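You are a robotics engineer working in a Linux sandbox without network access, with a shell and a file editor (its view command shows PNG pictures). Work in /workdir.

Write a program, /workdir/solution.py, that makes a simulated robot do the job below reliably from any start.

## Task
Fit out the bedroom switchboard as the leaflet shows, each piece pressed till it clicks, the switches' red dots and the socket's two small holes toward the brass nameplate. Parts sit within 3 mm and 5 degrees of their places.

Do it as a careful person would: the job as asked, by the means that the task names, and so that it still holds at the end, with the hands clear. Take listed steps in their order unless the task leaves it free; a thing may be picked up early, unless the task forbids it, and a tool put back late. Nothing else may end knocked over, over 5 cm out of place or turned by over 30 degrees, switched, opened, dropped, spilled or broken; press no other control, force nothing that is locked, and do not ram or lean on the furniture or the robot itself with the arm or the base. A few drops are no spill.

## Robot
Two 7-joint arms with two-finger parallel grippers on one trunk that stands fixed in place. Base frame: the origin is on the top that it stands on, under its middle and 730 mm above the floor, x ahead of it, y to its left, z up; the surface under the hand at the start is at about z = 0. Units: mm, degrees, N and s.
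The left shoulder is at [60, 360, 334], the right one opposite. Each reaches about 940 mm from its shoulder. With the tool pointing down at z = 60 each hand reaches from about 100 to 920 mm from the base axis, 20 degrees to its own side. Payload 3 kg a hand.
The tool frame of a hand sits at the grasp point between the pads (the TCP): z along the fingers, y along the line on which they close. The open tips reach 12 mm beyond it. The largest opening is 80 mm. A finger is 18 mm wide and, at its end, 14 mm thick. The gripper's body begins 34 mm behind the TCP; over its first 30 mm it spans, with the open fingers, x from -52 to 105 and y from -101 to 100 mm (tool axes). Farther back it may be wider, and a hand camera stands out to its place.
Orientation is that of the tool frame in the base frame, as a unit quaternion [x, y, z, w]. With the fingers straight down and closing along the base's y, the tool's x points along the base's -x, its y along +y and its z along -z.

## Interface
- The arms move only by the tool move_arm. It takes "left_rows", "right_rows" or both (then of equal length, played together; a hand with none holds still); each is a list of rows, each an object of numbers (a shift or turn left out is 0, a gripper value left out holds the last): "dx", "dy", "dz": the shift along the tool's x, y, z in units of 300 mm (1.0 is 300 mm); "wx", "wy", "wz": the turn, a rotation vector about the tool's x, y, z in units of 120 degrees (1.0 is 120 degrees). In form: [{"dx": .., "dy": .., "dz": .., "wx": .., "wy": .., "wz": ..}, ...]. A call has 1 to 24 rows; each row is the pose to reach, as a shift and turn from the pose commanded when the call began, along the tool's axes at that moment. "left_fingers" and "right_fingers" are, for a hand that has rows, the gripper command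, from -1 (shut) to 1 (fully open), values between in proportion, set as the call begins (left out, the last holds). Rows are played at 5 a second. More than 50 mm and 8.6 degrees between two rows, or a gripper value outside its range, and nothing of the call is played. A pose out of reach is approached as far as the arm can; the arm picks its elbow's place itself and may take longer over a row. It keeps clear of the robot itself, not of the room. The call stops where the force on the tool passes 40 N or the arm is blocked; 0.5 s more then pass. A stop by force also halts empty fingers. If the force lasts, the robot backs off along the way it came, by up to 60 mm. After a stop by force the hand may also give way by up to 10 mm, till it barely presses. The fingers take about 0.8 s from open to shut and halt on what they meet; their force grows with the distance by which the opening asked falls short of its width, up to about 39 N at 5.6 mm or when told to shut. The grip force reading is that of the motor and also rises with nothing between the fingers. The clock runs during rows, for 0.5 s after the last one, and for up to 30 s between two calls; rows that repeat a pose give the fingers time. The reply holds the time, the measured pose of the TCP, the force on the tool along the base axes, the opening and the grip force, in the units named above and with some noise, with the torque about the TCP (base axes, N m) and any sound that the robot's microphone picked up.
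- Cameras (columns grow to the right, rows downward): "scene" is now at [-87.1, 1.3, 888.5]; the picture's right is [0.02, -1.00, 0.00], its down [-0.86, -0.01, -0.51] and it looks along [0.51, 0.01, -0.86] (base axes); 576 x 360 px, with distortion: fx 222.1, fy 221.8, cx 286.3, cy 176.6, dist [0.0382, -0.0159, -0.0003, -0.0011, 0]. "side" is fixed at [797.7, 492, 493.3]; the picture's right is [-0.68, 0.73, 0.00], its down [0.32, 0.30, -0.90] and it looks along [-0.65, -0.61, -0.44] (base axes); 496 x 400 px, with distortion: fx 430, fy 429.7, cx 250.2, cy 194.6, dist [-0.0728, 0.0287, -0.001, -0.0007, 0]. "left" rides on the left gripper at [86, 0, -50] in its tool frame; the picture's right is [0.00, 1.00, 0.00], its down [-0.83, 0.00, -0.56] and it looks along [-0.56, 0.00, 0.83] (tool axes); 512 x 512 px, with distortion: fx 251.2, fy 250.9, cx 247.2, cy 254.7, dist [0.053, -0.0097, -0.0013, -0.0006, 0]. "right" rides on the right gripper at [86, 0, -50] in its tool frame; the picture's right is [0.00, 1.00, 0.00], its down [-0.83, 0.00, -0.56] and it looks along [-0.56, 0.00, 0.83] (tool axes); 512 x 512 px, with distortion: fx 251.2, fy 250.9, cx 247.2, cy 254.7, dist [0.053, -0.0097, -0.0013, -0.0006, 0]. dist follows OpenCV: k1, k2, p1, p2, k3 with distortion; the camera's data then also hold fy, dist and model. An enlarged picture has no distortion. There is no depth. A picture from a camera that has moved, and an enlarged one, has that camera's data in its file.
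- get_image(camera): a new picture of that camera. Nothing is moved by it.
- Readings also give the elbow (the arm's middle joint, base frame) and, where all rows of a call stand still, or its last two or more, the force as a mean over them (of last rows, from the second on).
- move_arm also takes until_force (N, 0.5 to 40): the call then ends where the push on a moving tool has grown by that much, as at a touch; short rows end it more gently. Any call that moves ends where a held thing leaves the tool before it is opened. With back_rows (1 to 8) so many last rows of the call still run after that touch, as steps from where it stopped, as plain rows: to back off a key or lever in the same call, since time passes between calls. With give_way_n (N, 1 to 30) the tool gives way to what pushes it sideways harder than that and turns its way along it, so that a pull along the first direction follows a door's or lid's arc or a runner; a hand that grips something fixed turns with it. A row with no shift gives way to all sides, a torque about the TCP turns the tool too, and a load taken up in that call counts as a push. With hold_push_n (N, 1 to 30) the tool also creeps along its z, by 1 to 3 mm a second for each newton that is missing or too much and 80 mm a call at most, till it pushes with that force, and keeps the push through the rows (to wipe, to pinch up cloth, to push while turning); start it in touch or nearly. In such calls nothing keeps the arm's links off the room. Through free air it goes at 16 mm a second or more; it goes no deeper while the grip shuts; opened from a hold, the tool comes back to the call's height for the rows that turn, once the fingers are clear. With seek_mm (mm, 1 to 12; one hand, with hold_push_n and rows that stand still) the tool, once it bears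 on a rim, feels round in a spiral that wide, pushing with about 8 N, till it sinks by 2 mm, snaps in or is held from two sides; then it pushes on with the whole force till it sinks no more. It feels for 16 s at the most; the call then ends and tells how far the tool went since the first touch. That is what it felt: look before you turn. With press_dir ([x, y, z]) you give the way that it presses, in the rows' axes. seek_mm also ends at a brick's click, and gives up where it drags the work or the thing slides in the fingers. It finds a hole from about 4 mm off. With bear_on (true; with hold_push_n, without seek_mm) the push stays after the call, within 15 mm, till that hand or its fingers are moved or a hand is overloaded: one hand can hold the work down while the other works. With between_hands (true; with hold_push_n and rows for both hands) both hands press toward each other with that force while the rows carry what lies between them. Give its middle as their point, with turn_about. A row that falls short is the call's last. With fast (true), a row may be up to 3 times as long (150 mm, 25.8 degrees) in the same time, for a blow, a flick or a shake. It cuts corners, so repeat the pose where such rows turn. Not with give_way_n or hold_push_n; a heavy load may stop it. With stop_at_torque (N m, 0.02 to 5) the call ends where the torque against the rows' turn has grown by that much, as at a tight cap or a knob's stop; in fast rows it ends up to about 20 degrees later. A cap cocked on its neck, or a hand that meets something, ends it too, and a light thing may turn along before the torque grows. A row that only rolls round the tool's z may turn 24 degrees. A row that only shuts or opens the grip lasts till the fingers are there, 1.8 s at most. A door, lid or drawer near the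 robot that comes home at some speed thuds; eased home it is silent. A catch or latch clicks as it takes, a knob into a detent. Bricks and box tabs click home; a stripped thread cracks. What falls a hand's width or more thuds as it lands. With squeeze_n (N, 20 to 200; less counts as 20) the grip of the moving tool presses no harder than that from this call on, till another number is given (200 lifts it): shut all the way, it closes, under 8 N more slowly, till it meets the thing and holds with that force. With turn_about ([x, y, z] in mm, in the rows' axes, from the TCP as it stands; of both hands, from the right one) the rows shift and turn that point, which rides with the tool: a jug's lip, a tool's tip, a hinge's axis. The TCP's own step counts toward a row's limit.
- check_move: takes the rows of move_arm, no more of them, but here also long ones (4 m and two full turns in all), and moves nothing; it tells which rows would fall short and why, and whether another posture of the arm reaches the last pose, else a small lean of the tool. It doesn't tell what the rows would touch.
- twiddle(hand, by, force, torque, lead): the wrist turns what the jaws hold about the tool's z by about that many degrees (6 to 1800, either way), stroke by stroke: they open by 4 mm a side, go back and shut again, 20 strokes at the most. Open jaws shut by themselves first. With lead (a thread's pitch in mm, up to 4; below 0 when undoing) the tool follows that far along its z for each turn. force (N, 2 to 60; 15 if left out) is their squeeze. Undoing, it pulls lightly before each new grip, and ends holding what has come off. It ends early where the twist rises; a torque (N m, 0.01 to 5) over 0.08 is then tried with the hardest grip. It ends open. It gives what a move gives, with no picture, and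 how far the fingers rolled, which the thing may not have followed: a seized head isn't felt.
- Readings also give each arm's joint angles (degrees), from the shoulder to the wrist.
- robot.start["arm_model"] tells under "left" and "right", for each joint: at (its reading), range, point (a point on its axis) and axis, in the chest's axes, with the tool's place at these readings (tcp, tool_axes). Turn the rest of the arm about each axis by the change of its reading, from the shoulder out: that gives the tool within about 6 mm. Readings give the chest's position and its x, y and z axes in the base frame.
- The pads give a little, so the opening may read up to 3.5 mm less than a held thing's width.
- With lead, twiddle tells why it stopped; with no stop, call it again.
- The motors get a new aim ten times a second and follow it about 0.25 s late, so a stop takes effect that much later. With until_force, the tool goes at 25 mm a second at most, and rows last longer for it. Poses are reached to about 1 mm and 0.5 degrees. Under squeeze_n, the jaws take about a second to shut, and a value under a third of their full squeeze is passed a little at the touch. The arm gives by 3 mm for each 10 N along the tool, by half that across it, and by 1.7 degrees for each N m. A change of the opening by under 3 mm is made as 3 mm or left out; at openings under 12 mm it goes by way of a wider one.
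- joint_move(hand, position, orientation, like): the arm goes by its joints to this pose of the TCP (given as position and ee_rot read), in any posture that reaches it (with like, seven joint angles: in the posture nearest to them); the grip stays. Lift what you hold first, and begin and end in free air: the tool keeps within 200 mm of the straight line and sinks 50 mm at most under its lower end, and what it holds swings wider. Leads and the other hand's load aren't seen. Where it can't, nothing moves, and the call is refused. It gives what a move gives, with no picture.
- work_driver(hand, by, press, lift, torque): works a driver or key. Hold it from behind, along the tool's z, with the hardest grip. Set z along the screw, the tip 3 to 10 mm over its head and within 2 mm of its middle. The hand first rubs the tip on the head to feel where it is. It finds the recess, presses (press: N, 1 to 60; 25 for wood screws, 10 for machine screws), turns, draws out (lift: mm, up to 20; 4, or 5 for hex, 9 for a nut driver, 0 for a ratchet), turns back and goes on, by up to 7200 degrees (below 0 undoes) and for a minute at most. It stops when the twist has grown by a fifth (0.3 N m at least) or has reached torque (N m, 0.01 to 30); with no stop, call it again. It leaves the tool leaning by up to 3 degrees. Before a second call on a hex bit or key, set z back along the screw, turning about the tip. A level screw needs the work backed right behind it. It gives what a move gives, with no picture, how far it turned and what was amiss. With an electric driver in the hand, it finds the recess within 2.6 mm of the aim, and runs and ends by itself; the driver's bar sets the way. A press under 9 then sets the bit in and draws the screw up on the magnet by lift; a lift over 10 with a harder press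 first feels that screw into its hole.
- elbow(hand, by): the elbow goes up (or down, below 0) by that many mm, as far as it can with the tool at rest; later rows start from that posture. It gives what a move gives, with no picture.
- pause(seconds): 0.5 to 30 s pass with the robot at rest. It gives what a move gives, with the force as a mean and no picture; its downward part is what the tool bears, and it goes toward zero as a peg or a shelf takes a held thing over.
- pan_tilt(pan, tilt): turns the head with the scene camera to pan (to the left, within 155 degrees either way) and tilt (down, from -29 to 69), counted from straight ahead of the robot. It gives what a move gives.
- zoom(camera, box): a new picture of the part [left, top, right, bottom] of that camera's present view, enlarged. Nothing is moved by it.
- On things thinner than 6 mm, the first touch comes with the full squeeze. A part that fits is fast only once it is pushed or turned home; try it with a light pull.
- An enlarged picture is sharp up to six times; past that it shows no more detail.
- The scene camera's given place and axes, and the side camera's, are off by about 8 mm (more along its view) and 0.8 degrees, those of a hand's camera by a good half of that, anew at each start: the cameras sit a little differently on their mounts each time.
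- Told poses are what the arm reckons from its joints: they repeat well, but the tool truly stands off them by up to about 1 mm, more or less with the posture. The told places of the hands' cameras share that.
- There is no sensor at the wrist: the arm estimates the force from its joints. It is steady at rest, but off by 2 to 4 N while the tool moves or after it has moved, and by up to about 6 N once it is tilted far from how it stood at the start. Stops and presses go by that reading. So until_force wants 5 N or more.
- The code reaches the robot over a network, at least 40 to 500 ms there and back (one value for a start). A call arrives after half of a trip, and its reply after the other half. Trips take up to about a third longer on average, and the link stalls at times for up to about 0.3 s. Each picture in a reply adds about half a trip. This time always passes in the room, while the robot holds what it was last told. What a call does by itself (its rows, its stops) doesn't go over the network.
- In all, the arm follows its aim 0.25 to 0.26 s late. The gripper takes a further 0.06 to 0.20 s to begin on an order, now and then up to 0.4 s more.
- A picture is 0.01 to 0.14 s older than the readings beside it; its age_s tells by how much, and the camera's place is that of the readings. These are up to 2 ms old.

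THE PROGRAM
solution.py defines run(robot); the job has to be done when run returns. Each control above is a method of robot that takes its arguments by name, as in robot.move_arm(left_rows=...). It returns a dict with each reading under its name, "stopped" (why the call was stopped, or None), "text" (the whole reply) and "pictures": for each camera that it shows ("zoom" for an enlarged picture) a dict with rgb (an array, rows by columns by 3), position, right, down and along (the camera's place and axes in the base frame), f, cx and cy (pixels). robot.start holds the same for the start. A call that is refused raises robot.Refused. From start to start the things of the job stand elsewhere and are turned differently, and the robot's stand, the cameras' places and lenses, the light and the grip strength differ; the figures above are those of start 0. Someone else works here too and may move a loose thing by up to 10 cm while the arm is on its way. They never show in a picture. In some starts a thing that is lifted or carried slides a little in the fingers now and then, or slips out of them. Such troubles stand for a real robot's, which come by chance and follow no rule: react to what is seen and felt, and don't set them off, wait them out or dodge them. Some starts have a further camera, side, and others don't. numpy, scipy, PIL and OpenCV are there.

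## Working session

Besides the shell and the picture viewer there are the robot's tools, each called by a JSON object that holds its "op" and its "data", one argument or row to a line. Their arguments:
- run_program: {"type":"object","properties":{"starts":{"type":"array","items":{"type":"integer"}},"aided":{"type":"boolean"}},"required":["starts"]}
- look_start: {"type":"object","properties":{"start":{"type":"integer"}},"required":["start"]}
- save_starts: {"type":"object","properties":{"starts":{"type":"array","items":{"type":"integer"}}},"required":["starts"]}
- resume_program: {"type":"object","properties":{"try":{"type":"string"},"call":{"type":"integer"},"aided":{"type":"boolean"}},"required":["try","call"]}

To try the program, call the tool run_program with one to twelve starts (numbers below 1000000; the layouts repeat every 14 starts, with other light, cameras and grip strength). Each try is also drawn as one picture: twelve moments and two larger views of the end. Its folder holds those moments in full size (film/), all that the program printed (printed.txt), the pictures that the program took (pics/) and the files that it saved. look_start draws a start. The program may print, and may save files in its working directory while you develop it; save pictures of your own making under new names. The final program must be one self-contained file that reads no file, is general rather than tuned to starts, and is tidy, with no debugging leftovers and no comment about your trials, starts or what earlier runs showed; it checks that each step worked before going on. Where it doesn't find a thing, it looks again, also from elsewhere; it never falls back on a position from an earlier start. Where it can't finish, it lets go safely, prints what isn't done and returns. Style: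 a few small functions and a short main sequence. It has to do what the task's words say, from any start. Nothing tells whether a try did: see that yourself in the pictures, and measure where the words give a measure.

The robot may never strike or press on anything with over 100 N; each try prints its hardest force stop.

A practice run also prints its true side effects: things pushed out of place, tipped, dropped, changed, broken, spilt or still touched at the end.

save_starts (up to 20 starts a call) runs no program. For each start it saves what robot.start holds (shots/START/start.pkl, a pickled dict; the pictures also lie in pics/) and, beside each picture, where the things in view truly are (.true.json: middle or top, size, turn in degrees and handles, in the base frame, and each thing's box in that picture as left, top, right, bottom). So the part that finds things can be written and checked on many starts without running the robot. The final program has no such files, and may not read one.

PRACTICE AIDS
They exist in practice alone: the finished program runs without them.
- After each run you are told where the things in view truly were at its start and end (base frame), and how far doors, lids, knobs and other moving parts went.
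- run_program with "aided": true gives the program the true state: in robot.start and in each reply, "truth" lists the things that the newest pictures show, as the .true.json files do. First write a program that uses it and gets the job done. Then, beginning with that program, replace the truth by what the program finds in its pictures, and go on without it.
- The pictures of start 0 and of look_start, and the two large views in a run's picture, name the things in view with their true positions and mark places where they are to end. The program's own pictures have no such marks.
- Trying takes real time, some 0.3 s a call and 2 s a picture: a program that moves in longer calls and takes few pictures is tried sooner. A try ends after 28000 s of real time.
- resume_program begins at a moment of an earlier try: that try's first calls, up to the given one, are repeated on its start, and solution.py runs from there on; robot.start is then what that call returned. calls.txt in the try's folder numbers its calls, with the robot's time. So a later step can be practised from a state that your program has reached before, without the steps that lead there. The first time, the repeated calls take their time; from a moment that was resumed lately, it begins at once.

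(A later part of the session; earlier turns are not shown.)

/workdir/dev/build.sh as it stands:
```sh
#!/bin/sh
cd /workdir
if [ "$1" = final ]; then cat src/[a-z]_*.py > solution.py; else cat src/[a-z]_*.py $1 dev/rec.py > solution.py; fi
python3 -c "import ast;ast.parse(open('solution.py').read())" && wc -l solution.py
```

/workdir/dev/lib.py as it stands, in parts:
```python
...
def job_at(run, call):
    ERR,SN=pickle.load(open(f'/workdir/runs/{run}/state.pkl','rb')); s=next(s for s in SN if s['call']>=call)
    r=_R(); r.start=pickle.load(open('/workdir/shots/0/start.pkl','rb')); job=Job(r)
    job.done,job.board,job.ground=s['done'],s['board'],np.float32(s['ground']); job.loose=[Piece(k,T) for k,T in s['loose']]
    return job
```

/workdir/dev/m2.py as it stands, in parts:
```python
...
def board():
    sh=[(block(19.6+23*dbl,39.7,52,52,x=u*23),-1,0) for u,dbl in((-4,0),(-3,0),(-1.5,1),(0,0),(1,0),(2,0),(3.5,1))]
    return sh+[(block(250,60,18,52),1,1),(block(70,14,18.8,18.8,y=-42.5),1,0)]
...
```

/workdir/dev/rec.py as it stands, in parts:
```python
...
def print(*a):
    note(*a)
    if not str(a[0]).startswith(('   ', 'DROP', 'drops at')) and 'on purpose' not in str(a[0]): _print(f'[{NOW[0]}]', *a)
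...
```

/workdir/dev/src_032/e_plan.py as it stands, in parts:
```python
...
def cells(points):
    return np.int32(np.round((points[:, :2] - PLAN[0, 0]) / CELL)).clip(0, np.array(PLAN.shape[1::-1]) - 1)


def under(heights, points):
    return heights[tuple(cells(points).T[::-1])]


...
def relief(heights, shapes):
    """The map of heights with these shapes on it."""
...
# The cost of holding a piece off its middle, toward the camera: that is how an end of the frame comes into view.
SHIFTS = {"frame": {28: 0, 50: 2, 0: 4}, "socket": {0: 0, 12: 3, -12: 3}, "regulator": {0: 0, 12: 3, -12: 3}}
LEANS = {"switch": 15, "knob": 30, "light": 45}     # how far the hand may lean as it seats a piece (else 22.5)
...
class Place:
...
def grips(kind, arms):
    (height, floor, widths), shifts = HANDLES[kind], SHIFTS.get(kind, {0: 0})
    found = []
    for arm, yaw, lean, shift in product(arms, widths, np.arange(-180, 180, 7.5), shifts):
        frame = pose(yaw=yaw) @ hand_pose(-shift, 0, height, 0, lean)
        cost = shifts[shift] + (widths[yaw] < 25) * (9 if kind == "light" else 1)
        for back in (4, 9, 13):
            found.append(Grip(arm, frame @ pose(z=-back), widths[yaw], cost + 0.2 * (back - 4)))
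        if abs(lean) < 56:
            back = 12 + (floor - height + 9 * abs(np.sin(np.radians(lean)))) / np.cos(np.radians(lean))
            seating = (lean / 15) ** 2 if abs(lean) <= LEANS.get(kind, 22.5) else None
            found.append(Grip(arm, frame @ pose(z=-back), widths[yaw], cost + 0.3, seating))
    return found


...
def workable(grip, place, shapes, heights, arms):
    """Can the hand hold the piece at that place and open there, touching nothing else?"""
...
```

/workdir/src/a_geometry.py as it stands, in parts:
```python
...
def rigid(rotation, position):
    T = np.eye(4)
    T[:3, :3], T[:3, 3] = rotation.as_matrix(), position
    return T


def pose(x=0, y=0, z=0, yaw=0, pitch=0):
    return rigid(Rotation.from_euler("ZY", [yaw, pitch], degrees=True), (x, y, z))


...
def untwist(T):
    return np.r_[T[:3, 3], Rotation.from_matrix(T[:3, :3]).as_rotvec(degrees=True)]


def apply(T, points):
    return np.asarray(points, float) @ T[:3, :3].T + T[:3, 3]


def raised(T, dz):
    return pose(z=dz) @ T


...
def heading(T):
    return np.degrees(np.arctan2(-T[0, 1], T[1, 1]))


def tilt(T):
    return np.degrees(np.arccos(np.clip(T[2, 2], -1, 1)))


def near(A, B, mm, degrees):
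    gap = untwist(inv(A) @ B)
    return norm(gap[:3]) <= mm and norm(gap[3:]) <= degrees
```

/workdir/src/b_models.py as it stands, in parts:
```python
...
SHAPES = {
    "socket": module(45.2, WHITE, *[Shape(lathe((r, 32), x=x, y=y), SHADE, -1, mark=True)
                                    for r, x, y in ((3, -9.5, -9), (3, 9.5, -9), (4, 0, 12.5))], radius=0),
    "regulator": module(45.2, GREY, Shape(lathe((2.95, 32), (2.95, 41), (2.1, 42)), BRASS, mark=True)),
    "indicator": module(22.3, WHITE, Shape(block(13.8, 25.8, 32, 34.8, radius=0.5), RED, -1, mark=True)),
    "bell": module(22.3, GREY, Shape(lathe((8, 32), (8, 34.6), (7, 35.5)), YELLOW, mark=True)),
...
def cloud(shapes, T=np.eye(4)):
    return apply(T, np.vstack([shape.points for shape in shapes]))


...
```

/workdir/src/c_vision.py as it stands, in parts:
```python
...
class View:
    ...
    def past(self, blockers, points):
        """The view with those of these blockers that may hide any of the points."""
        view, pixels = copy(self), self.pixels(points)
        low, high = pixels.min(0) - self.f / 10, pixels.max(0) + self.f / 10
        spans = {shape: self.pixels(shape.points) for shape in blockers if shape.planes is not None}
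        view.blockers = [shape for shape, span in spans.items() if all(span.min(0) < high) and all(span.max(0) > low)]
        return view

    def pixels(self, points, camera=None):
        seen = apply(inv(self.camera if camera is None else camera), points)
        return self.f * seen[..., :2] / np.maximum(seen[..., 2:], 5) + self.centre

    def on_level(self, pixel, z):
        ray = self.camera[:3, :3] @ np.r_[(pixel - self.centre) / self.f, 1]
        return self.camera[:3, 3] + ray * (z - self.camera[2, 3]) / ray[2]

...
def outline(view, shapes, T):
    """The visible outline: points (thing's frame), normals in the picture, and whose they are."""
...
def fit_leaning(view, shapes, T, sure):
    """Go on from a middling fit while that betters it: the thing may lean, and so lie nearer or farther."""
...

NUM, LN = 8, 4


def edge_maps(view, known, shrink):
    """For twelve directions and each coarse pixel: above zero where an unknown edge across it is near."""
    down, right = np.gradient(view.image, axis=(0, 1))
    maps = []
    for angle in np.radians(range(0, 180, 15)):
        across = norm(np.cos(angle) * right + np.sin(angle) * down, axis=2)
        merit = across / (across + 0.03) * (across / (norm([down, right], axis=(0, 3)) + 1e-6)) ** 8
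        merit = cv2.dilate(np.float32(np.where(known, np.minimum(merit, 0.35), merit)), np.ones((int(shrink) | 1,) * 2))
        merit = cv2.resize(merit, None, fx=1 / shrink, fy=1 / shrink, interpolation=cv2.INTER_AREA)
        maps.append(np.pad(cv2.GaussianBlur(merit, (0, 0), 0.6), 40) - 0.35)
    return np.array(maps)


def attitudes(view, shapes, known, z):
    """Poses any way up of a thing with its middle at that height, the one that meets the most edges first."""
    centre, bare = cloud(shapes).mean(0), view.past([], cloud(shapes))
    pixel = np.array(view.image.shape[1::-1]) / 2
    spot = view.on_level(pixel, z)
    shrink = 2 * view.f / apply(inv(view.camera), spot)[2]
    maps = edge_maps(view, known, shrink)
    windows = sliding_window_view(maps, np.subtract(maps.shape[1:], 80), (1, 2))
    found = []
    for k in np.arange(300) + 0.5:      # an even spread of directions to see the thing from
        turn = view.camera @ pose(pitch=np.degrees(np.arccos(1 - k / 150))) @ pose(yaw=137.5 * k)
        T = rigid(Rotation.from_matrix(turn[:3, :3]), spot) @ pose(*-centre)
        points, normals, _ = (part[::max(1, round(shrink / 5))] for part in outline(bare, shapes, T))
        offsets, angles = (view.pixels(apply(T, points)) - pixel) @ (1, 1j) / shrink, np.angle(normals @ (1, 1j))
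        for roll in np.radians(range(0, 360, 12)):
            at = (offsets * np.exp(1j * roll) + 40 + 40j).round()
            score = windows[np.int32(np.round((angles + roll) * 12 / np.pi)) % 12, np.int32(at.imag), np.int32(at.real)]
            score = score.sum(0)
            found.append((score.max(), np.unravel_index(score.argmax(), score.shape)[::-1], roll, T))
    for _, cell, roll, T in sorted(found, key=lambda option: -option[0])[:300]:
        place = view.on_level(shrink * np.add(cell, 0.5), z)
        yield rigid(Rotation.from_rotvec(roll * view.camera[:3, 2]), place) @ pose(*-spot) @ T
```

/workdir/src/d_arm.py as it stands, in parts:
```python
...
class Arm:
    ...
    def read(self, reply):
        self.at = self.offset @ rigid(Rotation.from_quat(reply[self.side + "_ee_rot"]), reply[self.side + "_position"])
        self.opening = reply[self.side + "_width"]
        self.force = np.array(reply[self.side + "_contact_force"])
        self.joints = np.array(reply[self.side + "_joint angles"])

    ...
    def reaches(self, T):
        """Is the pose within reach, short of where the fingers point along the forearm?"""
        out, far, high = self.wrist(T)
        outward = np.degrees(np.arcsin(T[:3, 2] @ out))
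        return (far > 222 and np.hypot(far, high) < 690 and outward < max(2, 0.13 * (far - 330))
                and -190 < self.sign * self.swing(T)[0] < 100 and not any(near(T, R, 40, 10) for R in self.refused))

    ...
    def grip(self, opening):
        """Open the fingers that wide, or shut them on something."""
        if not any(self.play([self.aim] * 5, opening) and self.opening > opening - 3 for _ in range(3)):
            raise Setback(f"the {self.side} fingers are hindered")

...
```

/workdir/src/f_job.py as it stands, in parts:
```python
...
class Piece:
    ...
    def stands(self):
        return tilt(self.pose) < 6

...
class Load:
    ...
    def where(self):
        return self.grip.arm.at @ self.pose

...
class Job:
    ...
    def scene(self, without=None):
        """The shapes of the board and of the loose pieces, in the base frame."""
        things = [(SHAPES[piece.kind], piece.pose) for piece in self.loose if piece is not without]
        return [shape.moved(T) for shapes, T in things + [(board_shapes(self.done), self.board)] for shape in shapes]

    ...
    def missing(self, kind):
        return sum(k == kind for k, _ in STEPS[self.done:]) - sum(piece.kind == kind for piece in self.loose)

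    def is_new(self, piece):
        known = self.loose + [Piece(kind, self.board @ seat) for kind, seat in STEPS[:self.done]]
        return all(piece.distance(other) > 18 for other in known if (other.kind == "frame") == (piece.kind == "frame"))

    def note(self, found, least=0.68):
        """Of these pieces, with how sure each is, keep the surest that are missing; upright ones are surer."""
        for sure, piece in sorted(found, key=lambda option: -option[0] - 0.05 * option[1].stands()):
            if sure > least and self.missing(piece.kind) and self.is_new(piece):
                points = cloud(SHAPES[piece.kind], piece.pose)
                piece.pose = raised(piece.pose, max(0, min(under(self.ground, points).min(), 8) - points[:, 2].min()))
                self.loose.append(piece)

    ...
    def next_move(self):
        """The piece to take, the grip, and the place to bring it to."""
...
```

```bash
cd /workdir && cat src/f_job.py
```

```text
# ---------------------------------------------------------------- the job

# From where the table is looked over: the two trays first.
LOOKOUTS = ((370, 290), (380, -360), (370, -30), (300, 120), (300, -180), (420, 480), (420, -520))


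@dataclass(eq=False)
class Piece:
    kind: str
    pose: np.ndarray
    approaches: int = 0     # how often a hand has come to take it

    def stands(self):
        return tilt(self.pose) < 6

    def distance(self, other):
        return norm(apply(self.pose, middle(self.kind)) - apply(other.pose, middle(other.kind)))


@dataclass
class Load:
    """What a hand holds."""
    kind: str
    grip: Grip
    pose: np.ndarray        # the piece in the tool's frame
    origin: np.ndarray      # where it last lay, or is being put down

    def tool_for(self, T):
        return T @ inv(self.pose)

    def where(self):
        return self.grip.arm.at @ self.pose

    def above(self, T):
        return (self.where() - T)[2, 3]


class Job:
    def __init__(self, robot):
        self.arms = [Arm(robot, "left"), Arm(robot, "right")]
        self.grips = {kind: grips(kind, self.arms) for kind in SHAPES}
        self.ground = np.zeros(PLAN.shape[:2], np.float32)
        self.board = None       # the switchboard's pose
        self.loose = []         # the pieces that have been found and not yet fitted
        self.done = 0           # how many of STEPS are done
        self.silent = 0         # how often the next piece looked home after a full push without a click
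        self.unheard = []       # the pieces that were left so
        self.load = None        # what a hand holds
        self.surveys = 0        # how often the table has been looked over
        self.sure = False       # whether things lie as they were last seen

    def use(self, arm):
        for other in self.arms:
            if other is not arm:
                other.park()
        arm.straighten()
        return arm

    def scene(self, without=None):
        """The shapes of the board and of the loose pieces, in the base frame."""
        things = [(SHAPES[piece.kind], piece.pose) for piece in self.loose if piece is not without]
        return [shape.moved(T) for shapes, T in things + [(board_shapes(self.done), self.board)] for shape in shapes]

    # ------------------------------------------------------------ finding things

    def lookout(self, x, y):
        """A wide view from above, each survey from a little elsewhere."""
        arm, aside = self.use(self.arms[int(y < -100)]), (-1, 0, 1)[self.surveys % 3]
        arm.travel(hand_pose(x, y + 45 * aside, 250, 15 * aside, 20), 80)
        return arm, arm.look()

    def look(self, arm, points, margin, without=None):
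        """A close view, in which the things already found hide what lies behind them."""
        view = arm.look(points, margin)
        view.blockers += self.scene(without)
        return view

    def find_board(self):
        shapes = board_shapes(self.done)
        for x, y in ((370, -30), (340, 110), (340, -170), (430, -30)):
            arm, view = self.lookout(x, y)
            slack, sure = (6, 6, 4, 1, 1, 2), 0
            if self.board is not None:
                T, sure = fit(view, shapes, self.board, slack)
            if sure < 0.85:
                seen = sightings(view, shapes, pose(), WOOD, 3, 360)
                guesses = [T for _, T in seen if view.shows(cloud(shapes, T)).mean() > 0.5]
                if not guesses:
                    continue
                T, sure = best_fit(view, shapes, guesses, turns(0, 180), slack)
                T, sure = best_fit(arm.look(cloud(shapes, T)), shapes, [T], turns(0, 180), slack)
            if sure > 0.7:
                self.board = pose(*T[:2, 3], 0, heading(T))
                return view
        raise Setback("the switchboard was not found")

    def calibrate(self, arm):
        """Work out how the hand's camera sits from views of the board with the hand turned."""
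        shapes, seen = board_shapes(self.done), []

        def misfit(x):
            T = pose(x[6], x[7], 0, x[8])
            gaps = [m.weight * m.gaps(view, T, view.told @ twist(x[:6])) for view, m in seen]
            return np.concatenate(gaps + [0.1 * x[:3], 0.5 * x[3:6]])

        x = np.r_[np.zeros(6), self.board[:2, 3], heading(self.board)]
        self.use(arm)
        for ahead, z, yaw, lean in ((130, 200, 0, 20), (70, 160, 55, 0), (50, 150, 115, 0), (50, 150, 180, 0)):
            arm.travel(hand_pose(self.board[0, 3] + ahead, self.board[1, 3], z, -arm.sign * yaw, lean), 80)
            view = arm.look(cloud(shapes, self.board), 15)
            T, sure = fit(view, shapes, self.board, (15, 15, 4, 1, 1, 2))
            if sure > 0.8:
                seen.append((view, match(view, shapes, T, 1)))
                x = least_squares(misfit, x, loss="soft_l1", f_scale=0.3).x
                arm.mount, self.board = twist(x[:6]), pose(x[6], x[7], 0, x[8])
        if len(seen) < 3 or np.median(abs(misfit(x))) > 0.25:
            arm.mount = np.eye(4)
            raise Setback(f"the {arm.side} camera could not be calibrated")
        arm.calibrated = True

    def missing(self, kind):
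        return sum(k == kind for k, _ in STEPS[self.done:]) - sum(piece.kind == kind for piece in self.loose)

    def is_new(self, piece):
        known = self.loose + [Piece(kind, self.board @ seat) for kind, seat in STEPS[:self.done]]
        return all(piece.distance(other) > 18 for other in known if (other.kind == "frame") == (piece.kind == "frame"))

    def note(self, found, least=0.68):
        """Of these pieces, with how sure each is, keep the surest that are missing; upright ones are surer."""
        for sure, piece in sorted(found, key=lambda option: -option[0] - 0.05 * option[1].stands()):
            if sure > least and self.missing(piece.kind) and self.is_new(piece):
                points = cloud(SHAPES[piece.kind], piece.pose)
                piece.pose = raised(piece.pose, max(0, min(under(self.ground, points).min(), 8) - points[:, 2].min()))
                self.loose.append(piece)

    def untried(self, view, kind, guesses, number=12):
        """The first few guesses that are in view and are neither a known piece nor like one another."""
        kept = []
        for T in guesses:
            fresh = len(kept) < number and not any(near(T, other, 4, 20) for other in kept)
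            if fresh and self.is_new(Piece(kind, T)) and exposed(view, SHAPES[kind], T):
                kept.append(T)
        return kept

    def confirm(self, arm, view, kind, guesses, sway, floor=-12):
        """Look closely at the guesses that the view bears out best."""
        shapes, slack = SHAPES[kind], (3, 3, 2 + sway, sway, sway, 6)
        slides = sorted(range(-36, 37, 6), key=abs) if kind == "frame" else [0]
        fits = [fit_piece(view, kind, [T @ pose(x) for x in slides], slack) for T in self.untried(view, kind, guesses)]
        found = []
        for T, sure in sorted(fits, key=lambda option: -option[1])[:self.missing(kind) + 3]:
            if sure > 0.45 and sum(surety > 0.85 for surety, _ in found) < self.missing(kind):
                close = self.look(arm, cloud(shapes, T), 12)
                T, sure = fit_piece(close, kind, [T], slack)
                if sway > 1:
                    T, sure = fit_leaning(close, shapes, T, sure)
                if exposed(close, shapes, T) and cloud(shapes, T)[:, 2].min() > floor:
                    found.append((sure, Piece(kind, T)))
        self.note(found)

    def identify(self, arm, points, level, ground):
        """How each missing small piece would best fit what lies at these points, any way up."""
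        view, found = self.look(arm, points, 25), []
        known = traced(view, view.blockers)
        for by_edges, kind in product((False, True), filter(self.missing, SMALL)):
            if by_edges and any(sure > 0.85 for sure, _ in found):
                break
            shapes = SHAPES[kind]
            if by_edges:
                guesses = attitudes(view, shapes, known, level + 18)
            else:
                seen = sum((sightings(view, shapes, raised(T, level), ground, 2, 360) for T in rests(kind)), [])
                guesses = [T for _, T in sorted(seen, key=lambda option: -option[0])]
            fits = [fit_piece(view, kind, [T], (4, 4, 4, 4, 4, 4)) for T in self.untried(view, kind, guesses, NUM)]
            fits.sort(key=lambda option: -option[1])
            if fits and fits[0][1] < 0.85:
                fits[:LN] = [fit_leaning(view, shapes, *option) for option in fits[:LN]]
            for T, sure in fits:
                if exposed(view, shapes, T) and overlap(view, shapes, T, known) < 0.4:
                    found.append((sure, Piece(kind, T)))
        return found

    def search_standing(self, arm, view, earlier):
        """Look for the pieces where they stood before; the first time, as they are laid out on the trays."""
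        for kind in filter(self.missing, SHAPES):
            guesses = [piece.pose for piece in earlier if piece.kind == kind and piece.stands()]
            if not earlier:
                lie = pose(z=8 + STAND.get(kind, 0))
                seen = sightings(view, SHAPES[kind], lie, MAT, self.missing(kind) + 3, 180)
                guesses = [T for score, T in seen if score > 0.35]
            self.confirm(arm, view, kind, guesses, 1)

    def search_strayed(self, arm, view):
        """Look for pieces that have been moved or have fallen."""
        for level, ground in ((14, MAT), (2, WOOD)):
            if self.missing("frame"):
                seen = sightings(view, SHAPES["frame"], pose(z=level), ground, 4, 180)
                self.confirm(arm, view, "frame", [T for _, T in seen], 4)
        known = None
        while known != len(self.loose) and any(map(self.missing, SMALL)):
            known, view.blockers, found = len(self.loose), view.hand + self.scene(), []
            for points in strays(view, self.ground):
                on_tray = under(self.ground, points).mean() > 4
                found += self.identify(arm, points, *((8, MAT) if on_tray else (0, WOOD)))
            self.note(found)

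    def search_board(self, arm, view):
        """Look for pieces that have come to lie in the next seat or elsewhere on the switchboard."""
        kind, seat = STEPS[self.done]
        if self.missing(kind):
            seats = [raised(self.board @ seat, dz) for dz in range(0, ENTRY.get(kind, 20) + 1, 5)]
            self.confirm(arm, view, kind, seats, 2, seat[2, 3] - 3)
        for (level, ground), x in product(((55, CREAM), (18, MAHOGANY)), (-90, 0, 90)):
            if any(map(self.missing, SMALL)):
                points = apply(self.board, block(70, 90, level, level + 20, x))
                self.note(self.identify(arm, points, level, ground), 0.8)

    def sweep(self, places, search, *more, least=0):
        """Search from these places in turn, while anything is missing."""
        for k, place in enumerate(places):
            if k < least or any(map(self.missing, SHAPES)):
                arm, view = self.lookout(*place)
                view.blockers += self.scene()
                self.ground = np.maximum(self.ground, ground_seen(view))
                search(arm, view, *more)

    def survey(self):
        """Find the board and the pieces that are still to be fitted."""
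        self.surveys += 1
        self.let_go()
        for arm in self.arms[::-1]:
            arm.refused.clear()
            if not arm.calibrated:
                self.find_board()
                self.calibrate(arm)
        self.ground = ground_seen(self.find_board())
        earlier, self.loose = self.loose, []
        self.sweep(LOOKOUTS[:3], self.search_standing, earlier, least=2)
        lost = [piece.pose[:2, 3] + (60, 0) for piece in earlier if self.is_new(piece)]
        nearest = sorted(LOOKOUTS, key=lambda place: min((norm(place - spot) for spot in lost), default=0))
        self.sweep(nearest, self.search_strayed)
        self.sweep([self.board[:2, 3] + (90, 0)], self.search_board)
        self.sure = True

    # ------------------------------------------------------------ choosing a move

    def spots(self, kind, lie, heights, cost):
        """Free, flat places in front of the board where a piece that lies so may be set down."""
        found, points = [], cloud(SHAPES[kind], lie)
        footprint = lattice(*zip(points.min(0)[:2] - 12, points.max(0)[:2] + 12), (0, 0))
        for x, y, turn in product((310, 345, 380), range(-240, 300, 60), (0, 90, 180, 270)):
            T = pose(x, y, 0, heading(self.board) + turn)
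            below = under(heights, apply(T, footprint))
            if np.ptp(below) == 0 and below[0] <= (8 if y > 0 else 0):      # the right tray has holders on it
                detour = abs(x - 345) / 70 + abs(y - self.board[1, 3]) / 200
                found.append(Place(raised(T, below[0]) @ lie, cost + detour))
        return found

    def aims(self, piece, seats, heights):
        """Goals, stopovers and grips: to a seat, else more nearly upright, else into the open; without seats, away."""
        kind, exact = piece.kind, self.grips[piece.kind]
        lies = [rest @ turn for rest in rests(kind) for turn in turns(0, 180)]
        lie = max(lies, key=lambda T: T[2, :3] @ piece.pose[2, :3])
        spots = [] if kind == "light" and tilt(lie) == 0 else self.spots(kind, lie, heights, 7)
        if not seats:
            yield [spot for spot in spots if piece.distance(Piece(kind, spot.pose)) > 150], spots, exact
            return
        if tilt(lie) < 45 or kind == "light":
            yield seats, spots, exact
        lies = [grounded(kind, Rotation.from_euler(axis, sign * angle, degrees=True))
                for angle, axis, sign in product(np.arange(0, tilt(lie) - 50, 7.5), "xy", (1, -1))]
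        yield [spot for T in lies for spot in self.spots(kind, T, heights, 20 + tilt(T) / 2)], spots, exact
        as_it_lies = grounded(kind, Rotation.from_matrix((pose(yaw=-heading(piece.pose)) @ piece.pose)[:3, :3]))
        yield self.spots(kind, as_it_lies, heights, 7), [], rough_grips(kind, piece.pose, self.arms)

    def plan(self, piece, seats=None):
        """The cost and the first move of the best that can be done with a piece."""
        heights = relief(self.ground, self.scene(piece))
        for goals, stopovers, choices in self.aims(piece, seats, heights):
            cost, chain = route(piece.kind, piece.pose, goals, stopovers, choices, heights, self.arms)
            if chain:
                return cost, (piece, chain[1], chain[2])
        return np.inf, None

    def next_move(self):
        """The piece to take, the grip, and the place to bring it to."""
        kind, seat = STEPS[self.done]
        seats = [Place(self.board @ seat @ turn, 0, True) for turn in SAME[kind]]
        wanted = [piece for piece in self.loose if piece.kind == kind]
        wanted = [piece for piece in wanted if apply(piece.pose, middle(kind))[2] > 47] or wanted   # on the board
        if not wanted:
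            raise Setback(f"no {kind} was found")
        for piece in wanted:
            if norm((piece.pose - seats[0].pose)[:3, 3]) < 3:       # it is in, so it is pressed but never pulled
                seats = [Place(piece.pose, 0, True) for seat in seats if near(piece.pose, seat.pose, 3, 10)]
                if not seats:
                    raise Setback(f"the {kind} sits the wrong way round")
        _, move = min((self.plan(piece, seats) for piece in wanted), key=lambda option: option[0])
        gaps = {other: min(other.distance(piece) for piece in wanted) for other in self.loose}
        for neighbour in sorted(gaps, key=gaps.get):
            if move is None and 0 < gaps[neighbour] < 110:
                _, move = self.plan(neighbour)
        if move is None:
            raise Setback(f"no hand can get at the {kind}")
        return move

    def advance(self):
        """Make one move; a grip that fails is less likely to be chosen again."""
        piece, grip, place = self.next_move()
        try:
            if self.pick(piece, grip, place):
                (self.insert if place.is_seat else self.set_down)(place.pose)
        except Setback:
            for other in self.grips[piece.kind]:
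                other.cost += 1.5 * (other.arm is grip.arm and near(other.tool, grip.tool, 10, 20))
            raise

    # ------------------------------------------------------------ handling

    def pick(self, piece, grip, place):
        """Take the piece up; False if the move has to be planned anew, being out of reach or the piece elsewhere."""
        arm, shapes, planned = self.use(grip.arm), SHAPES[piece.kind], piece.pose
        arm.clicked, sway = False, 0.5 if tilt(planned) < 3 else 3
        if not arm.manages(planned @ grip.tool):
            return False
        arm.travel(raised(planned @ grip.tool, 65), grip.width + SPARE)
        if not arm.manages(place.pose @ grip.tool):
            return False
        piece.approaches += 1
        for height, slack in ((65, (6, 6, 4, sway, sway, 4)), (7, (2, 2, 3, sway, sway, 2))):
            if height < 65 and not arm.feel(raised(piece.pose @ grip.tool, height)):
                raise Setback(f"the hand met something on its way down to the {piece.kind}")
            self.check_piece(arm, piece, slack, any_turn=height == 65 and piece.approaches < 4)
            tipped = abs(tilt(piece.pose) - tilt(planned)) > 2.5 and piece.approaches < 3
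            if tipped or not near(piece.pose, planned, 15, 15):
                return False
        if not arm.feel(piece.pose @ grip.tool):
            raise Setback(f"the hand met something beside the {piece.kind}")
        if not near(arm.at, piece.pose @ grip.tool, 1.2, 1):
            arm.settle(piece.pose @ grip.tool)
        held = inv(arm.at) @ piece.pose
        self.load = Load(piece.kind, grip, pose(y=-(held @ grip.tool)[1, 3]) @ held, piece.pose)
        self.loose.remove(piece)
        arm.refused.clear()
        arm.grip(0)
        self.check_load(self.look(arm, cloud(shapes, piece.pose), 10), (1, 1, 1, 1, 0.5, 2))
        return True

    def check_piece(self, arm, piece, slack, any_turn):
        """See how a loose piece lies now."""
        shapes, T = SHAPES[piece.kind], piece.pose
        view = self.look(arm, cloud(shapes, T), 12, piece)
        T, sure = fit_piece(view, piece.kind, [T], slack) if any_turn else fit(view, shapes, T, slack)
        if sure < 0.75 and not piece.stands():
            T, sure = fit_leaning(view, shapes, T, sure)
        if sure < 0.6:
            raise Setback(f"the {piece.kind} is not where it was")
        piece.pose = T

    def check_load(self, view, slack=(1, 0.3, 1, 0.3, 1, 0.3)):
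        """See how the piece sits in the fingers now."""
        load, arm = self.load, self.load.grip.arm
        if arm.opening < 10 or abs(arm.opening + 1 - load.grip.width) > 4 and not load.grip.rough:
            raise Setback(f"the {load.kind} is not between the fingers")
        if load.grip.rough:
            return
        T, sure = fit(view, SHAPES[load.kind], load.where(), slack, arm.at)
        if sure < 0.8:
            slid, surer = fit(view, SHAPES[load.kind], load.where(), (10, 0.5, 10, 0.5, 10, 0.5), arm.at)
            if surer > sure + 0.1 and near(slid, load.where(), 18, 18):
                T, sure = slid, surer
        if sure < 0.5:
            raise Setback(f"the {load.kind} does not sit in the fingers as it should")
        load.pose = inv(arm.at) @ T
        if not near(load.pose, inv(load.grip.tool), 8, 12):
            raise Setback(f"the {load.kind} has slid too far in the fingers")

    def check_board(self, view, seat, shapes, slack):
        """See where the switchboard is now, past these shapes; gives the seat's pose."""
        view = copy(view)
        view.blockers = view.hand + shapes
        T, sure = fit(view, board_shapes(self.done), self.board, slack, self.board @ seat)
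        if sure < 0.6:
            raise Setback("the switchboard is not where it was")
        self.board = T
        return T @ seat

    def release(self):
        """Stop pushing first, or the hand would lunge as the fingers open; then let go and draw back."""
        load, arm = self.load, self.load.grip.arm
        arm.play([raised(arm.aim, max(0, (arm.at - arm.aim)[2, 3]))])
        arm.grip(min(max(arm.opening, load.grip.width) + SPARE, 80))
        self.load = None
        self.loose.append(Piece(load.kind, load.origin))
        arm.glide(arm.path(arm.aim, raised(arm.aim, 45), 12))
        return self.loose[-1]

    def set_down(self, T):
        load, arm = self.load, self.load.grip.arm
        arm.travel(load.tool_for(raised(T, 45)))
        load.origin = T
        self.check_load(arm.look(cloud(SHAPES[load.kind], load.where()), 10))
        if arm.feel(load.tool_for(raised(T, 4))):
            arm.feel(load.tool_for(raised(T, -4)), 6, 1.5)
        self.release()
        self.sure = not load.grip.rough and any(abs(tilt(T) - tilt(rest)) < 1 for rest in rests(load.kind))

    def line_up(self, seat, slack):
        """One picture of the held piece and the board below it; gives the seat's pose."""
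        load, held = self.load, SHAPES[self.load.kind]
        view = self.look(load.grip.arm, np.vstack([cloud(held, load.where()), cloud(held, self.board @ seat)]), 22)
        self.check_load(view)
        return self.check_board(view, seat, [shape.moved(load.where()) for shape in held], slack)

    def insert(self, T):
        load, arm = self.load, self.load.grip.arm
        seat, entry, caught = inv(self.board) @ T, ENTRY.get(load.kind, 20), CAUGHT.get(load.kind, 17)
        if near(load.where(), T, caught, 4):
            return self.press(seat)
        arm.travel(load.tool_for(raised(T, 90 - T[2, 3])))
        T = self.line_up(seat, (5, 5, 2, 0.3, 0.3, 1.5))
        for _ in range(4):
            arm.glide(arm.path(arm.aim, load.tool_for(raised(T, max(entry + 5, load.above(T)))), 5))
            arm.feel(load.tool_for(raised(T, entry + 4)))
            T = self.line_up(seat, (2, 2, 1, 0.3, 0.3, 1))
            arm.settle(load.tool_for(raised(T, entry + 2)))
            for force in (10, 14):
                if not arm.clicked and load.above(T) > caught:
                    arm.feel(raised(arm.aim, 2.5 - load.above(T)), force, 2)
            if not arm.clicked and load.above(T) > caught and load.kind in ENTRY:
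                arm.seek()
            if arm.clicked or load.above(T) < caught:
                return self.press(seat)
        raise Setback(f"the {load.kind} would not go in")

    def press(self, seat):
        """Push till the piece clicks, let go, and see that it sits."""
        load, arm, shapes = self.load, self.load.grip.arm, SHAPES[self.load.kind]
        T, free = self.board @ seat, True
        while free and not arm.clicked and (arm.aim @ load.pose)[2, 3] > T[2, 3] - 18:
            free = arm.play([raised(arm.aim, -dz) for dz in (1, 2, 2)])
        if free and not arm.clicked and arm.force[2] < 10:
            raise Setback(f"the {load.kind} met no seat")
        load.origin = load.where()
        self.board = pose(*(load.origin - T)[:2, 3]) @ self.board       # it may have been dragged along
        T = self.board @ seat
        piece = self.release()
        view = self.look(arm, cloud(shapes, T), 25, piece)
        T = self.check_board(view, seat, [shape.moved(T) for shape in shapes], (10, 10, 1, 0.3, 0.3, 2))
        seen, sure = surest(fit(view, shapes, T, (1, 1, z, 1, 1, 1)) for z in (0.5, 3))
        proud = (seen - T)[2, 3]
        heard = arm.clicked and sure > 0.45 and (proud < 2.5 or sure < 0.75)
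        self.silent += not free and sure > 0.6 and proud < 0.8          # it may have clicked before
        if not heard and self.silent < 2:
            raise Setback(f"the {load.kind} did not click home")
        self.loose.remove(piece)
        self.unheard += [] if heard else [load.kind]
        self.done, self.silent = self.done + 1, 0

    def let_go(self):
        """Put back whatever a hand still holds, or else down where it is, and take both hands aside."""
        load = self.load
        if load is not None:
            arm = load.grip.arm
            if arm.opening > 5 and not near(load.where(), load.origin, 5, 5):
                with suppress(Setback):
                    arm.travel(load.tool_for(raised(load.origin, 25)))
                arm.feel(raised(arm.aim, 10 - arm.aim[2, 3]), 6, 2)
            self.release()
        for arm in self.arms:
            arm.park()


def carry_out_step(job, setbacks):
    """Fit the next piece, looking the table over anew after each setback; False if that can't be done."""
    step, surveys = job.done, job.surveys
    for _ in range(40):
        try:
            if not job.sure:
                job.survey()
            job.advance()
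        except setbacks as setback:
            print(f"Setback: {setback}.")
            job.sure = False
        if job.done > step or job.surveys > surveys + 9:
            break
    return job.done > step


def run(robot):
    job, setbacks = Job(robot), (Setback, robot.Refused)
    for arm in job.arms:
        arm.play(arm.path(arm.aim, raised(arm.aim, 50)))
    for _ in STEPS:
        if not carry_out_step(job, setbacks):
            break
    with suppress(*setbacks):
        job.let_go()
    if job.unheard:
        print(f"In place, but not heard to click: {', '.join(job.unheard)}.")
    left = [kind for kind, _ in STEPS[job.done:]]
    print(f"Not fitted: {', '.join(left)}." if left else "All pieces are in place.")
```

```bash
cd /workdir && cp -r src dev/src_033b && python3 - <<'E'
import re
p='src/c_vision.py'; s=open(p).read()
s=s.replace("NUM, LN = 8, 4\n\n\n","")
old=s[s.index("def edge_maps"):]
new='''def edge_maps(view, known, shrink):
    """For twelve directions and each coarse pixel: above zero where an unknown edge across it is near."""
    down, right = np.gradient(view.image, axis=(0, 1))
    steepest, cell, maps = norm([down, right], axis=(0, 3)) + 1e-6, np.ones((int(shrink) | 1,) * 2), []
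    for angle in np.radians(range(0, 180, 15)):
        across = norm(np.cos(angle) * right + np.sin(angle) * down, axis=2)
        merit = across / (across + 0.03) * (across / steepest) ** 8
        merit = cv2.dilate(np.float32(np.where(known, np.minimum(merit, 0.35), merit)), cell)
        merit = cv2.resize(merit, None, fx=1 / shrink, fy=1 / shrink, interpolation=cv2.INTER_AREA)
        maps.append(cv2.GaussianBlur(merit, (0, 0), 0.6) - 0.35)
    return np.array(maps)


def attitudes(view, shapes, known, z):
    """Poses any way up of a thing with its middle at that height, the one that meets the most edges first."""
    centre, bare = cloud(shapes).mean(0), view.past([], cloud(shapes))
    pixel = np.array(view.image.shape[1::-1]) / 2
    spot = view.on_level(pixel, z)
    shrink, pad = 2 * view.f / apply(inv(view.camera), spot)[2], 40
    maps, found = edge_maps(view, known, shrink), []
    padded = np.pad(maps, ((0, 0), (pad, pad), (pad, pad)), constant_values=-0.35)
    shifted = sliding_window_view(padded, maps.shape[1:], (1, 2))
    for k in np.arange(300) + 0.5:      # an even spread of directions to see the thing from
        turn = view.camera @ pose(pitch=np.degrees(np.arccos(1 - k / 150))) @ pose(yaw=137.5 * k)
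        T = rigid(Rotation.from_matrix(turn[:3, :3]), spot) @ pose(*-centre)
        points, normals, _ = (part[::max(1, round(shrink / 5))] for part in outline(bare, shapes, T))
        offsets, angles = (view.pixels(apply(T, points)) - pixel) @ (1, 1j) / shrink, np.angle(normals @ (1, 1j))
        for roll in np.radians(range(0, 360, 12)):
            rolled, directions = offsets * np.exp(1j * roll), np.int32(np.round((angles + roll) * 12 / np.pi)) % 12
            rows, columns = np.int32(np.round([rolled.imag, rolled.real])).clip(-pad, pad) + pad
            score = shifted[directions, rows, columns].sum(0)
            found.append((score.max(), np.unravel_index(score.argmax(), score.shape)[::-1], roll, T))
    for _, cell, roll, T in sorted(found, key=lambda option: -option[0])[:300]:
        place = view.on_level(shrink * np.add(cell, 0.5), z)
        yield rigid(Rotation.from_rotvec(roll * view.camera[:3, 2]), place) @ pose(*-spot) @ T
'''
s=s.replace(old,new); open(p,'w').write(s)
p='src/f_job.py'; s=open(p).read()
s=s.replace("guesses, NUM)]","guesses, 8)]").replace("fits[:LN] = [fit_leaning(view, shapes, *option) for option in fits[:LN]]","fits[:4] = [fit_leaning(view, shapes, *option) for option in fits[:4]]")
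old=s[s.index("    def note(self"):s.index("    def untried")]
new='''    def note(self, found, least=0.68):
        """Of these pieces, with how sure each is, keep the surest that are missing; upright ones are surer."""
        for sure, piece in sorted(found, key=lambda option: -option[0] - 0.05 * option[1].stands()):
            points = cloud(SHAPES[piece.kind], piece.pose)
            below = under(self.ground, points)
            printed = np.median(below) > 30         # a picture on the leaflet
            if sure > least and not printed and self.missing(piece.kind) and self.is_new(piece):
                piece.pose = raised(piece.pose, max(0, min(below.min(), 8) - points[:, 2].min()))
                self.loose.append(piece)

'''
s=s.replace(old,new); open(p,'w').write(s)
E
dev/build.sh && grep -n "NUM\|LN\b" src/*.py dev/ident_test.py; cat dev/lib.py | sed -n 1,200p | grep -n "def " ; ls /tmp/ident_set.pkl; cat dev/ident_test.py | head -50
```

```text
1514 solution.py
5:def load(run):
7:def view_of(e, mount=None):
9:def draw(e, v, items, size=None):
18:def sheet(ims, path, cols=4, size=400, labels=None):
26:def load(run):
31:def shapes_of(name): return board_shapes(int(name[5:])) if name.startswith('board') else SHAPES[name]
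32:def parts(view, shapes, T):
38:def job_at(run, call):
/tmp/ident_set.pkl
exec(open('/workdir/dev/lib.py').read())
if len(sys.argv)>2: exec(sys.argv[2])
job=job_at('032_start99',100)
for run,n,kind,t,e,(done,board),level in pickle.load(open('/tmp/ident_set.pkl','rb'))[int(sys.argv[1])::2]:
    e['picture']['rgb']=cv2.imdecode(e['picture']['jpg'],1)
    v=view_of(e); bs=[s.moved(board) for s in board_shapes(done)]
    v.blockers+=[Shape(p,BLACK) for p in e['block'] if not any(len(p)==len(s.points) and abs(p-s.points).max()<6 for s in bs)]+bs
    job.look=lambda *a,**k: v; job.missing=lambda k: int(k==kind); job.is_new=lambda p: True
    t0=time.time(); found=job.identify(None,None,level,{0:WOOD,8:MAT,18:MAHOGANY,55:CREAM}[level])
    sure,p=max(found,key=lambda o:o[0],default=(0,Piece(kind,pose()))); c=cloud(SHAPES[kind]); c=apply(p.pose,(c.min(0)+c.max(0))/2)
    ok=t is not None and norm(c-t['centre'])<7 and abs(tilt(p.pose)-t['tilt'])<8; acc=sure>(.8 if level>8 else .68)
    there=t is not None and norm(c[:2]-t['centre'][:2])<15
    print('OK   ' if ok and acc else 'ROUGH' if acc and there else 'FALSE' if acc else 'none ' if t is None else 'MISS ',run,n,kind,level,f"old {e['best']:.2f} new {sure:.2f}",c.round(),f"t{tilt(p.pose):.0f}",t and (t['centre'],t['tilt']),f"{time.time()-t0:.0f}s",flush=True)
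```

```bash
cd /workdir && (timeout 560 python3 dev/ident_test.py 0 > /tmp/id0.txt 2>&1 &) ; cat > dev/p114.py <<'E'
exec(open('/workdir/dev/lib.py').read())
job=job_at('033_start114',658)
print('board',job.board[:2,3].round(),heading(job.board))
for p in job.loose: print(p.kind,p.pose[:3,3].round(),round(heading(p.pose)),round(tilt(p.pose)))
fr=[p for p in job.loose if p.kind=='frame'][0]
H=relief(job.ground,job.scene(fr))
img=cv2.applyColorMap(np.uint8(np.clip(H*3,0,255)),cv2.COLORMAP_JET)
for s in SHAPES['frame']: cv2.polylines(img,[cv2.convexHull(cells(apply(fr.pose,s.points)))],True,(255,255,255),1)
cv2.imwrite('/tmp/h.png',cv2.resize(img[200:650,50:400].transpose(1,0,2)[::-1,::-1],None,fx=2,fy=2))
from collections import Counter
c=Counter()
for g in job.grips['frame']:
    T=fr.pose@g.tool
    if -T[2,2]>0.53 and g.arm.reaches(T):
        c[(g.arm.side,round(g.tool[0,3]/10)*10,workable(g,Place(fr.pose),SHAPES['frame'],H,job.arms))]+=1
print(sorted(c.items()))
E
python3 dev/p114.py
```

```text
board [220.  19.] -99.6008015438782
knob [ 275. -323.    8.] 3 1
light [ 420. -332.   11.] 87 0
frame [352.  47.   0.] 71 0
[(('left', -20, False), 1), (('left', -10, False), 10), (('left', 0, False), 21), (('left', 10, False), 1), (('left', 20, False), 17), (('left', 30, False), 16), (('left', 40, False), 15), (('left', 50, False), 24), (('left', 60, False), 8), (('left', 70, False), 1), (('right', -50, False), 21), (('right', -40, False), 10), (('right', -30, False), 15), (('right', -20, False), 17), (('right', -10, False), 1), (('right', 0, False), 25), (('right', 10, False), 10), (('right', 20, False), 1)]
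```

View /tmp/h.png

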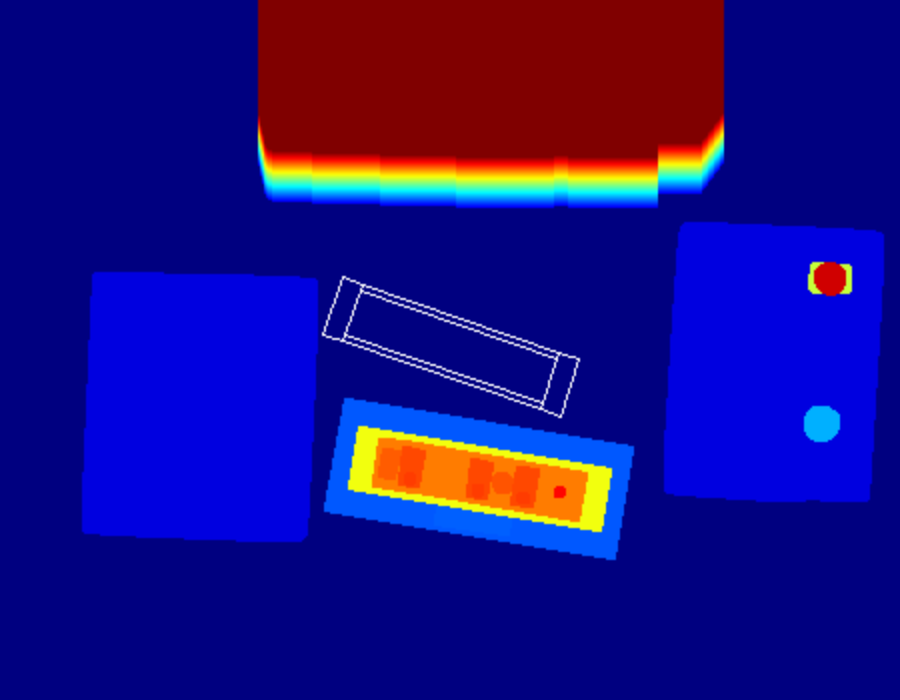

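```bash
cd /workdir && python3 - <<'E'
p='src/e_plan.py'; s=open(p).read()
s=s.replace('''SHIFTS = {"frame": {28: 0, 50: 2, 0: 4}, "socket": {0: 0, 12: 3, -12: 3}, "regulator": {0: 0, 12: 3, -12: 3}}''',
'''SHIFTS = {"frame": {28: 0, 50: 2, 0: 4, 95: 15, -95: 15},
          "socket": {0: 0, 12: 3, -12: 3}, "regulator": {0: 0, 12: 3, -12: 3}}''')
s=s.replace("if abs(lean) <= LEANS.get(kind, 22.5) else None","if abs(lean) <= LEANS.get(kind, 22.5) and abs(shift) <= 50 else None")
open(p,'w').write(s)
E
dev/build.sh; cat >> dev/p114.py <<'E'
t0=time.time(); piece,grip,place=job.next_move(); print(grip.arm.side,untwist(grip.tool).round(),place.pose[:3,3].round(),round(heading(place.pose)),place.is_seat,time.time()-t0)
piece.pose=place.pose
t0=time.time(); piece,grip,place=job.next_move(); print(grip.arm.side,untwist(grip.tool).round(),place.pose[:3,3].round(),round(heading(place.pose)),place.is_seat,time.time()-t0)
E
python3 dev/p114.py | tail -2; sleep 200; cut -c1-60 /tmp/id0.txt | awk '{print $1}' | sort | uniq -c
```

```text
1515 solution.py
left [  95.   -0.   14. -180.    0.    0.] [380.   0.   0.] 80 False 0.11305713653564453
right [ -27.    0.   15.   -0. -173.   -0.] [220.  19.  52.] 80 True 0.028129100799560547
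      2 FALSE
      4 MISS
      8 OK
      1 ROUGH
      4 none
```

```bash
cd /workdir && sleep 100; awk '{print $1}' /tmp/id0.txt | sort | uniq -c; pgrep -f ident_test; dev/build.sh final; awk 'length>120{print FILENAME": "FNR": "length}' solution.py; python3 -m pyflakes solution.py 2>&1 | head; python3 - <<'E'
import ast,re
s=open('/workdir/solution.py').read(); t=ast.parse(s)
names=set()
for n in ast.walk(t):
    if isinstance(n,(ast.FunctionDef,ast.ClassDef)): names.add(n.name)
    if isinstance(n,ast.Name) and isinstance(n.ctx,ast.Store) and n.id.isupper(): names.add(n.id)
    if isinstance(n,ast.alias): names.add(n.asname or n.name)
    if isinstance(n,ast.Attribute) and isinstance(n.ctx,ast.Store): names.add(n.attr)
print([n for n in names if len(re.findall(r'\b'+re.escape(n)+r'\b',s))<2])
E
grep -n "^# ---" -B3 solution.py | grep -v "^--" | cut -c1-70 | head -40
```

```text
      2 FALSE
      4 MISS
     14 OK
      2 ROUGH
      7 none
1424 solution.py
python3.13: No module named pyflakes
['__post_init__']
25-    """A step did not work out; it may be tried again after a new l
26-
27-
28:# ---------------------------------------------------------------- 
83-    return norm(gap[:3]) <= mm and norm(gap[3:]) <= degrees
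84-
85-
86:# ---------------------------------------------------------------- 
208-    toppled = [grounded(kind, Rotation.align_vectors([(0, 0, -1)],
209-    return [pose()] + {"frame": [], "light": toppled[1:], "knob": 
210-
211:# ----------------------------------------------------------------
537-    for _, cell, roll, T in sorted(found, key=lambda option: -opti
538-        place = view.on_level(shrink * np.add(cell, 0.5), z)
539-        yield rigid(Rotation.from_rotvec(roll * view.camera[:3, 2]
540:# ----------------------------------------------------------------
738-        return View(picture, self.mount, [s.moved(self.at) for s i
739-
740-
741:# ----------------------------------------------------------------
918-    return np.inf, None
919-
920-
921:# ----------------------------------------------------------------
```

```bash
cd /workdir && printf '\n' >> src/b_models.py && printf '\n\n' >> src/c_vision.py && dev/build.sh final && grep -n "^# ---" -B3 solution.py | grep -v "^--" | cut -c1-50 | sed -n 9,16p; grep -c "rec\b\|truth\|open(" solution.py; cp -r src dev/src_034; cp solution.py dev/final_034.py
```

```text
1427 solution.py
209-    return [pose()] + {"frame": [], "light": t
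210-
211-
212:# --------------------------------------------
540-        yield rigid(Rotation.from_rotvec(roll 
541-
542-
543:# --------------------------------------------
0
```

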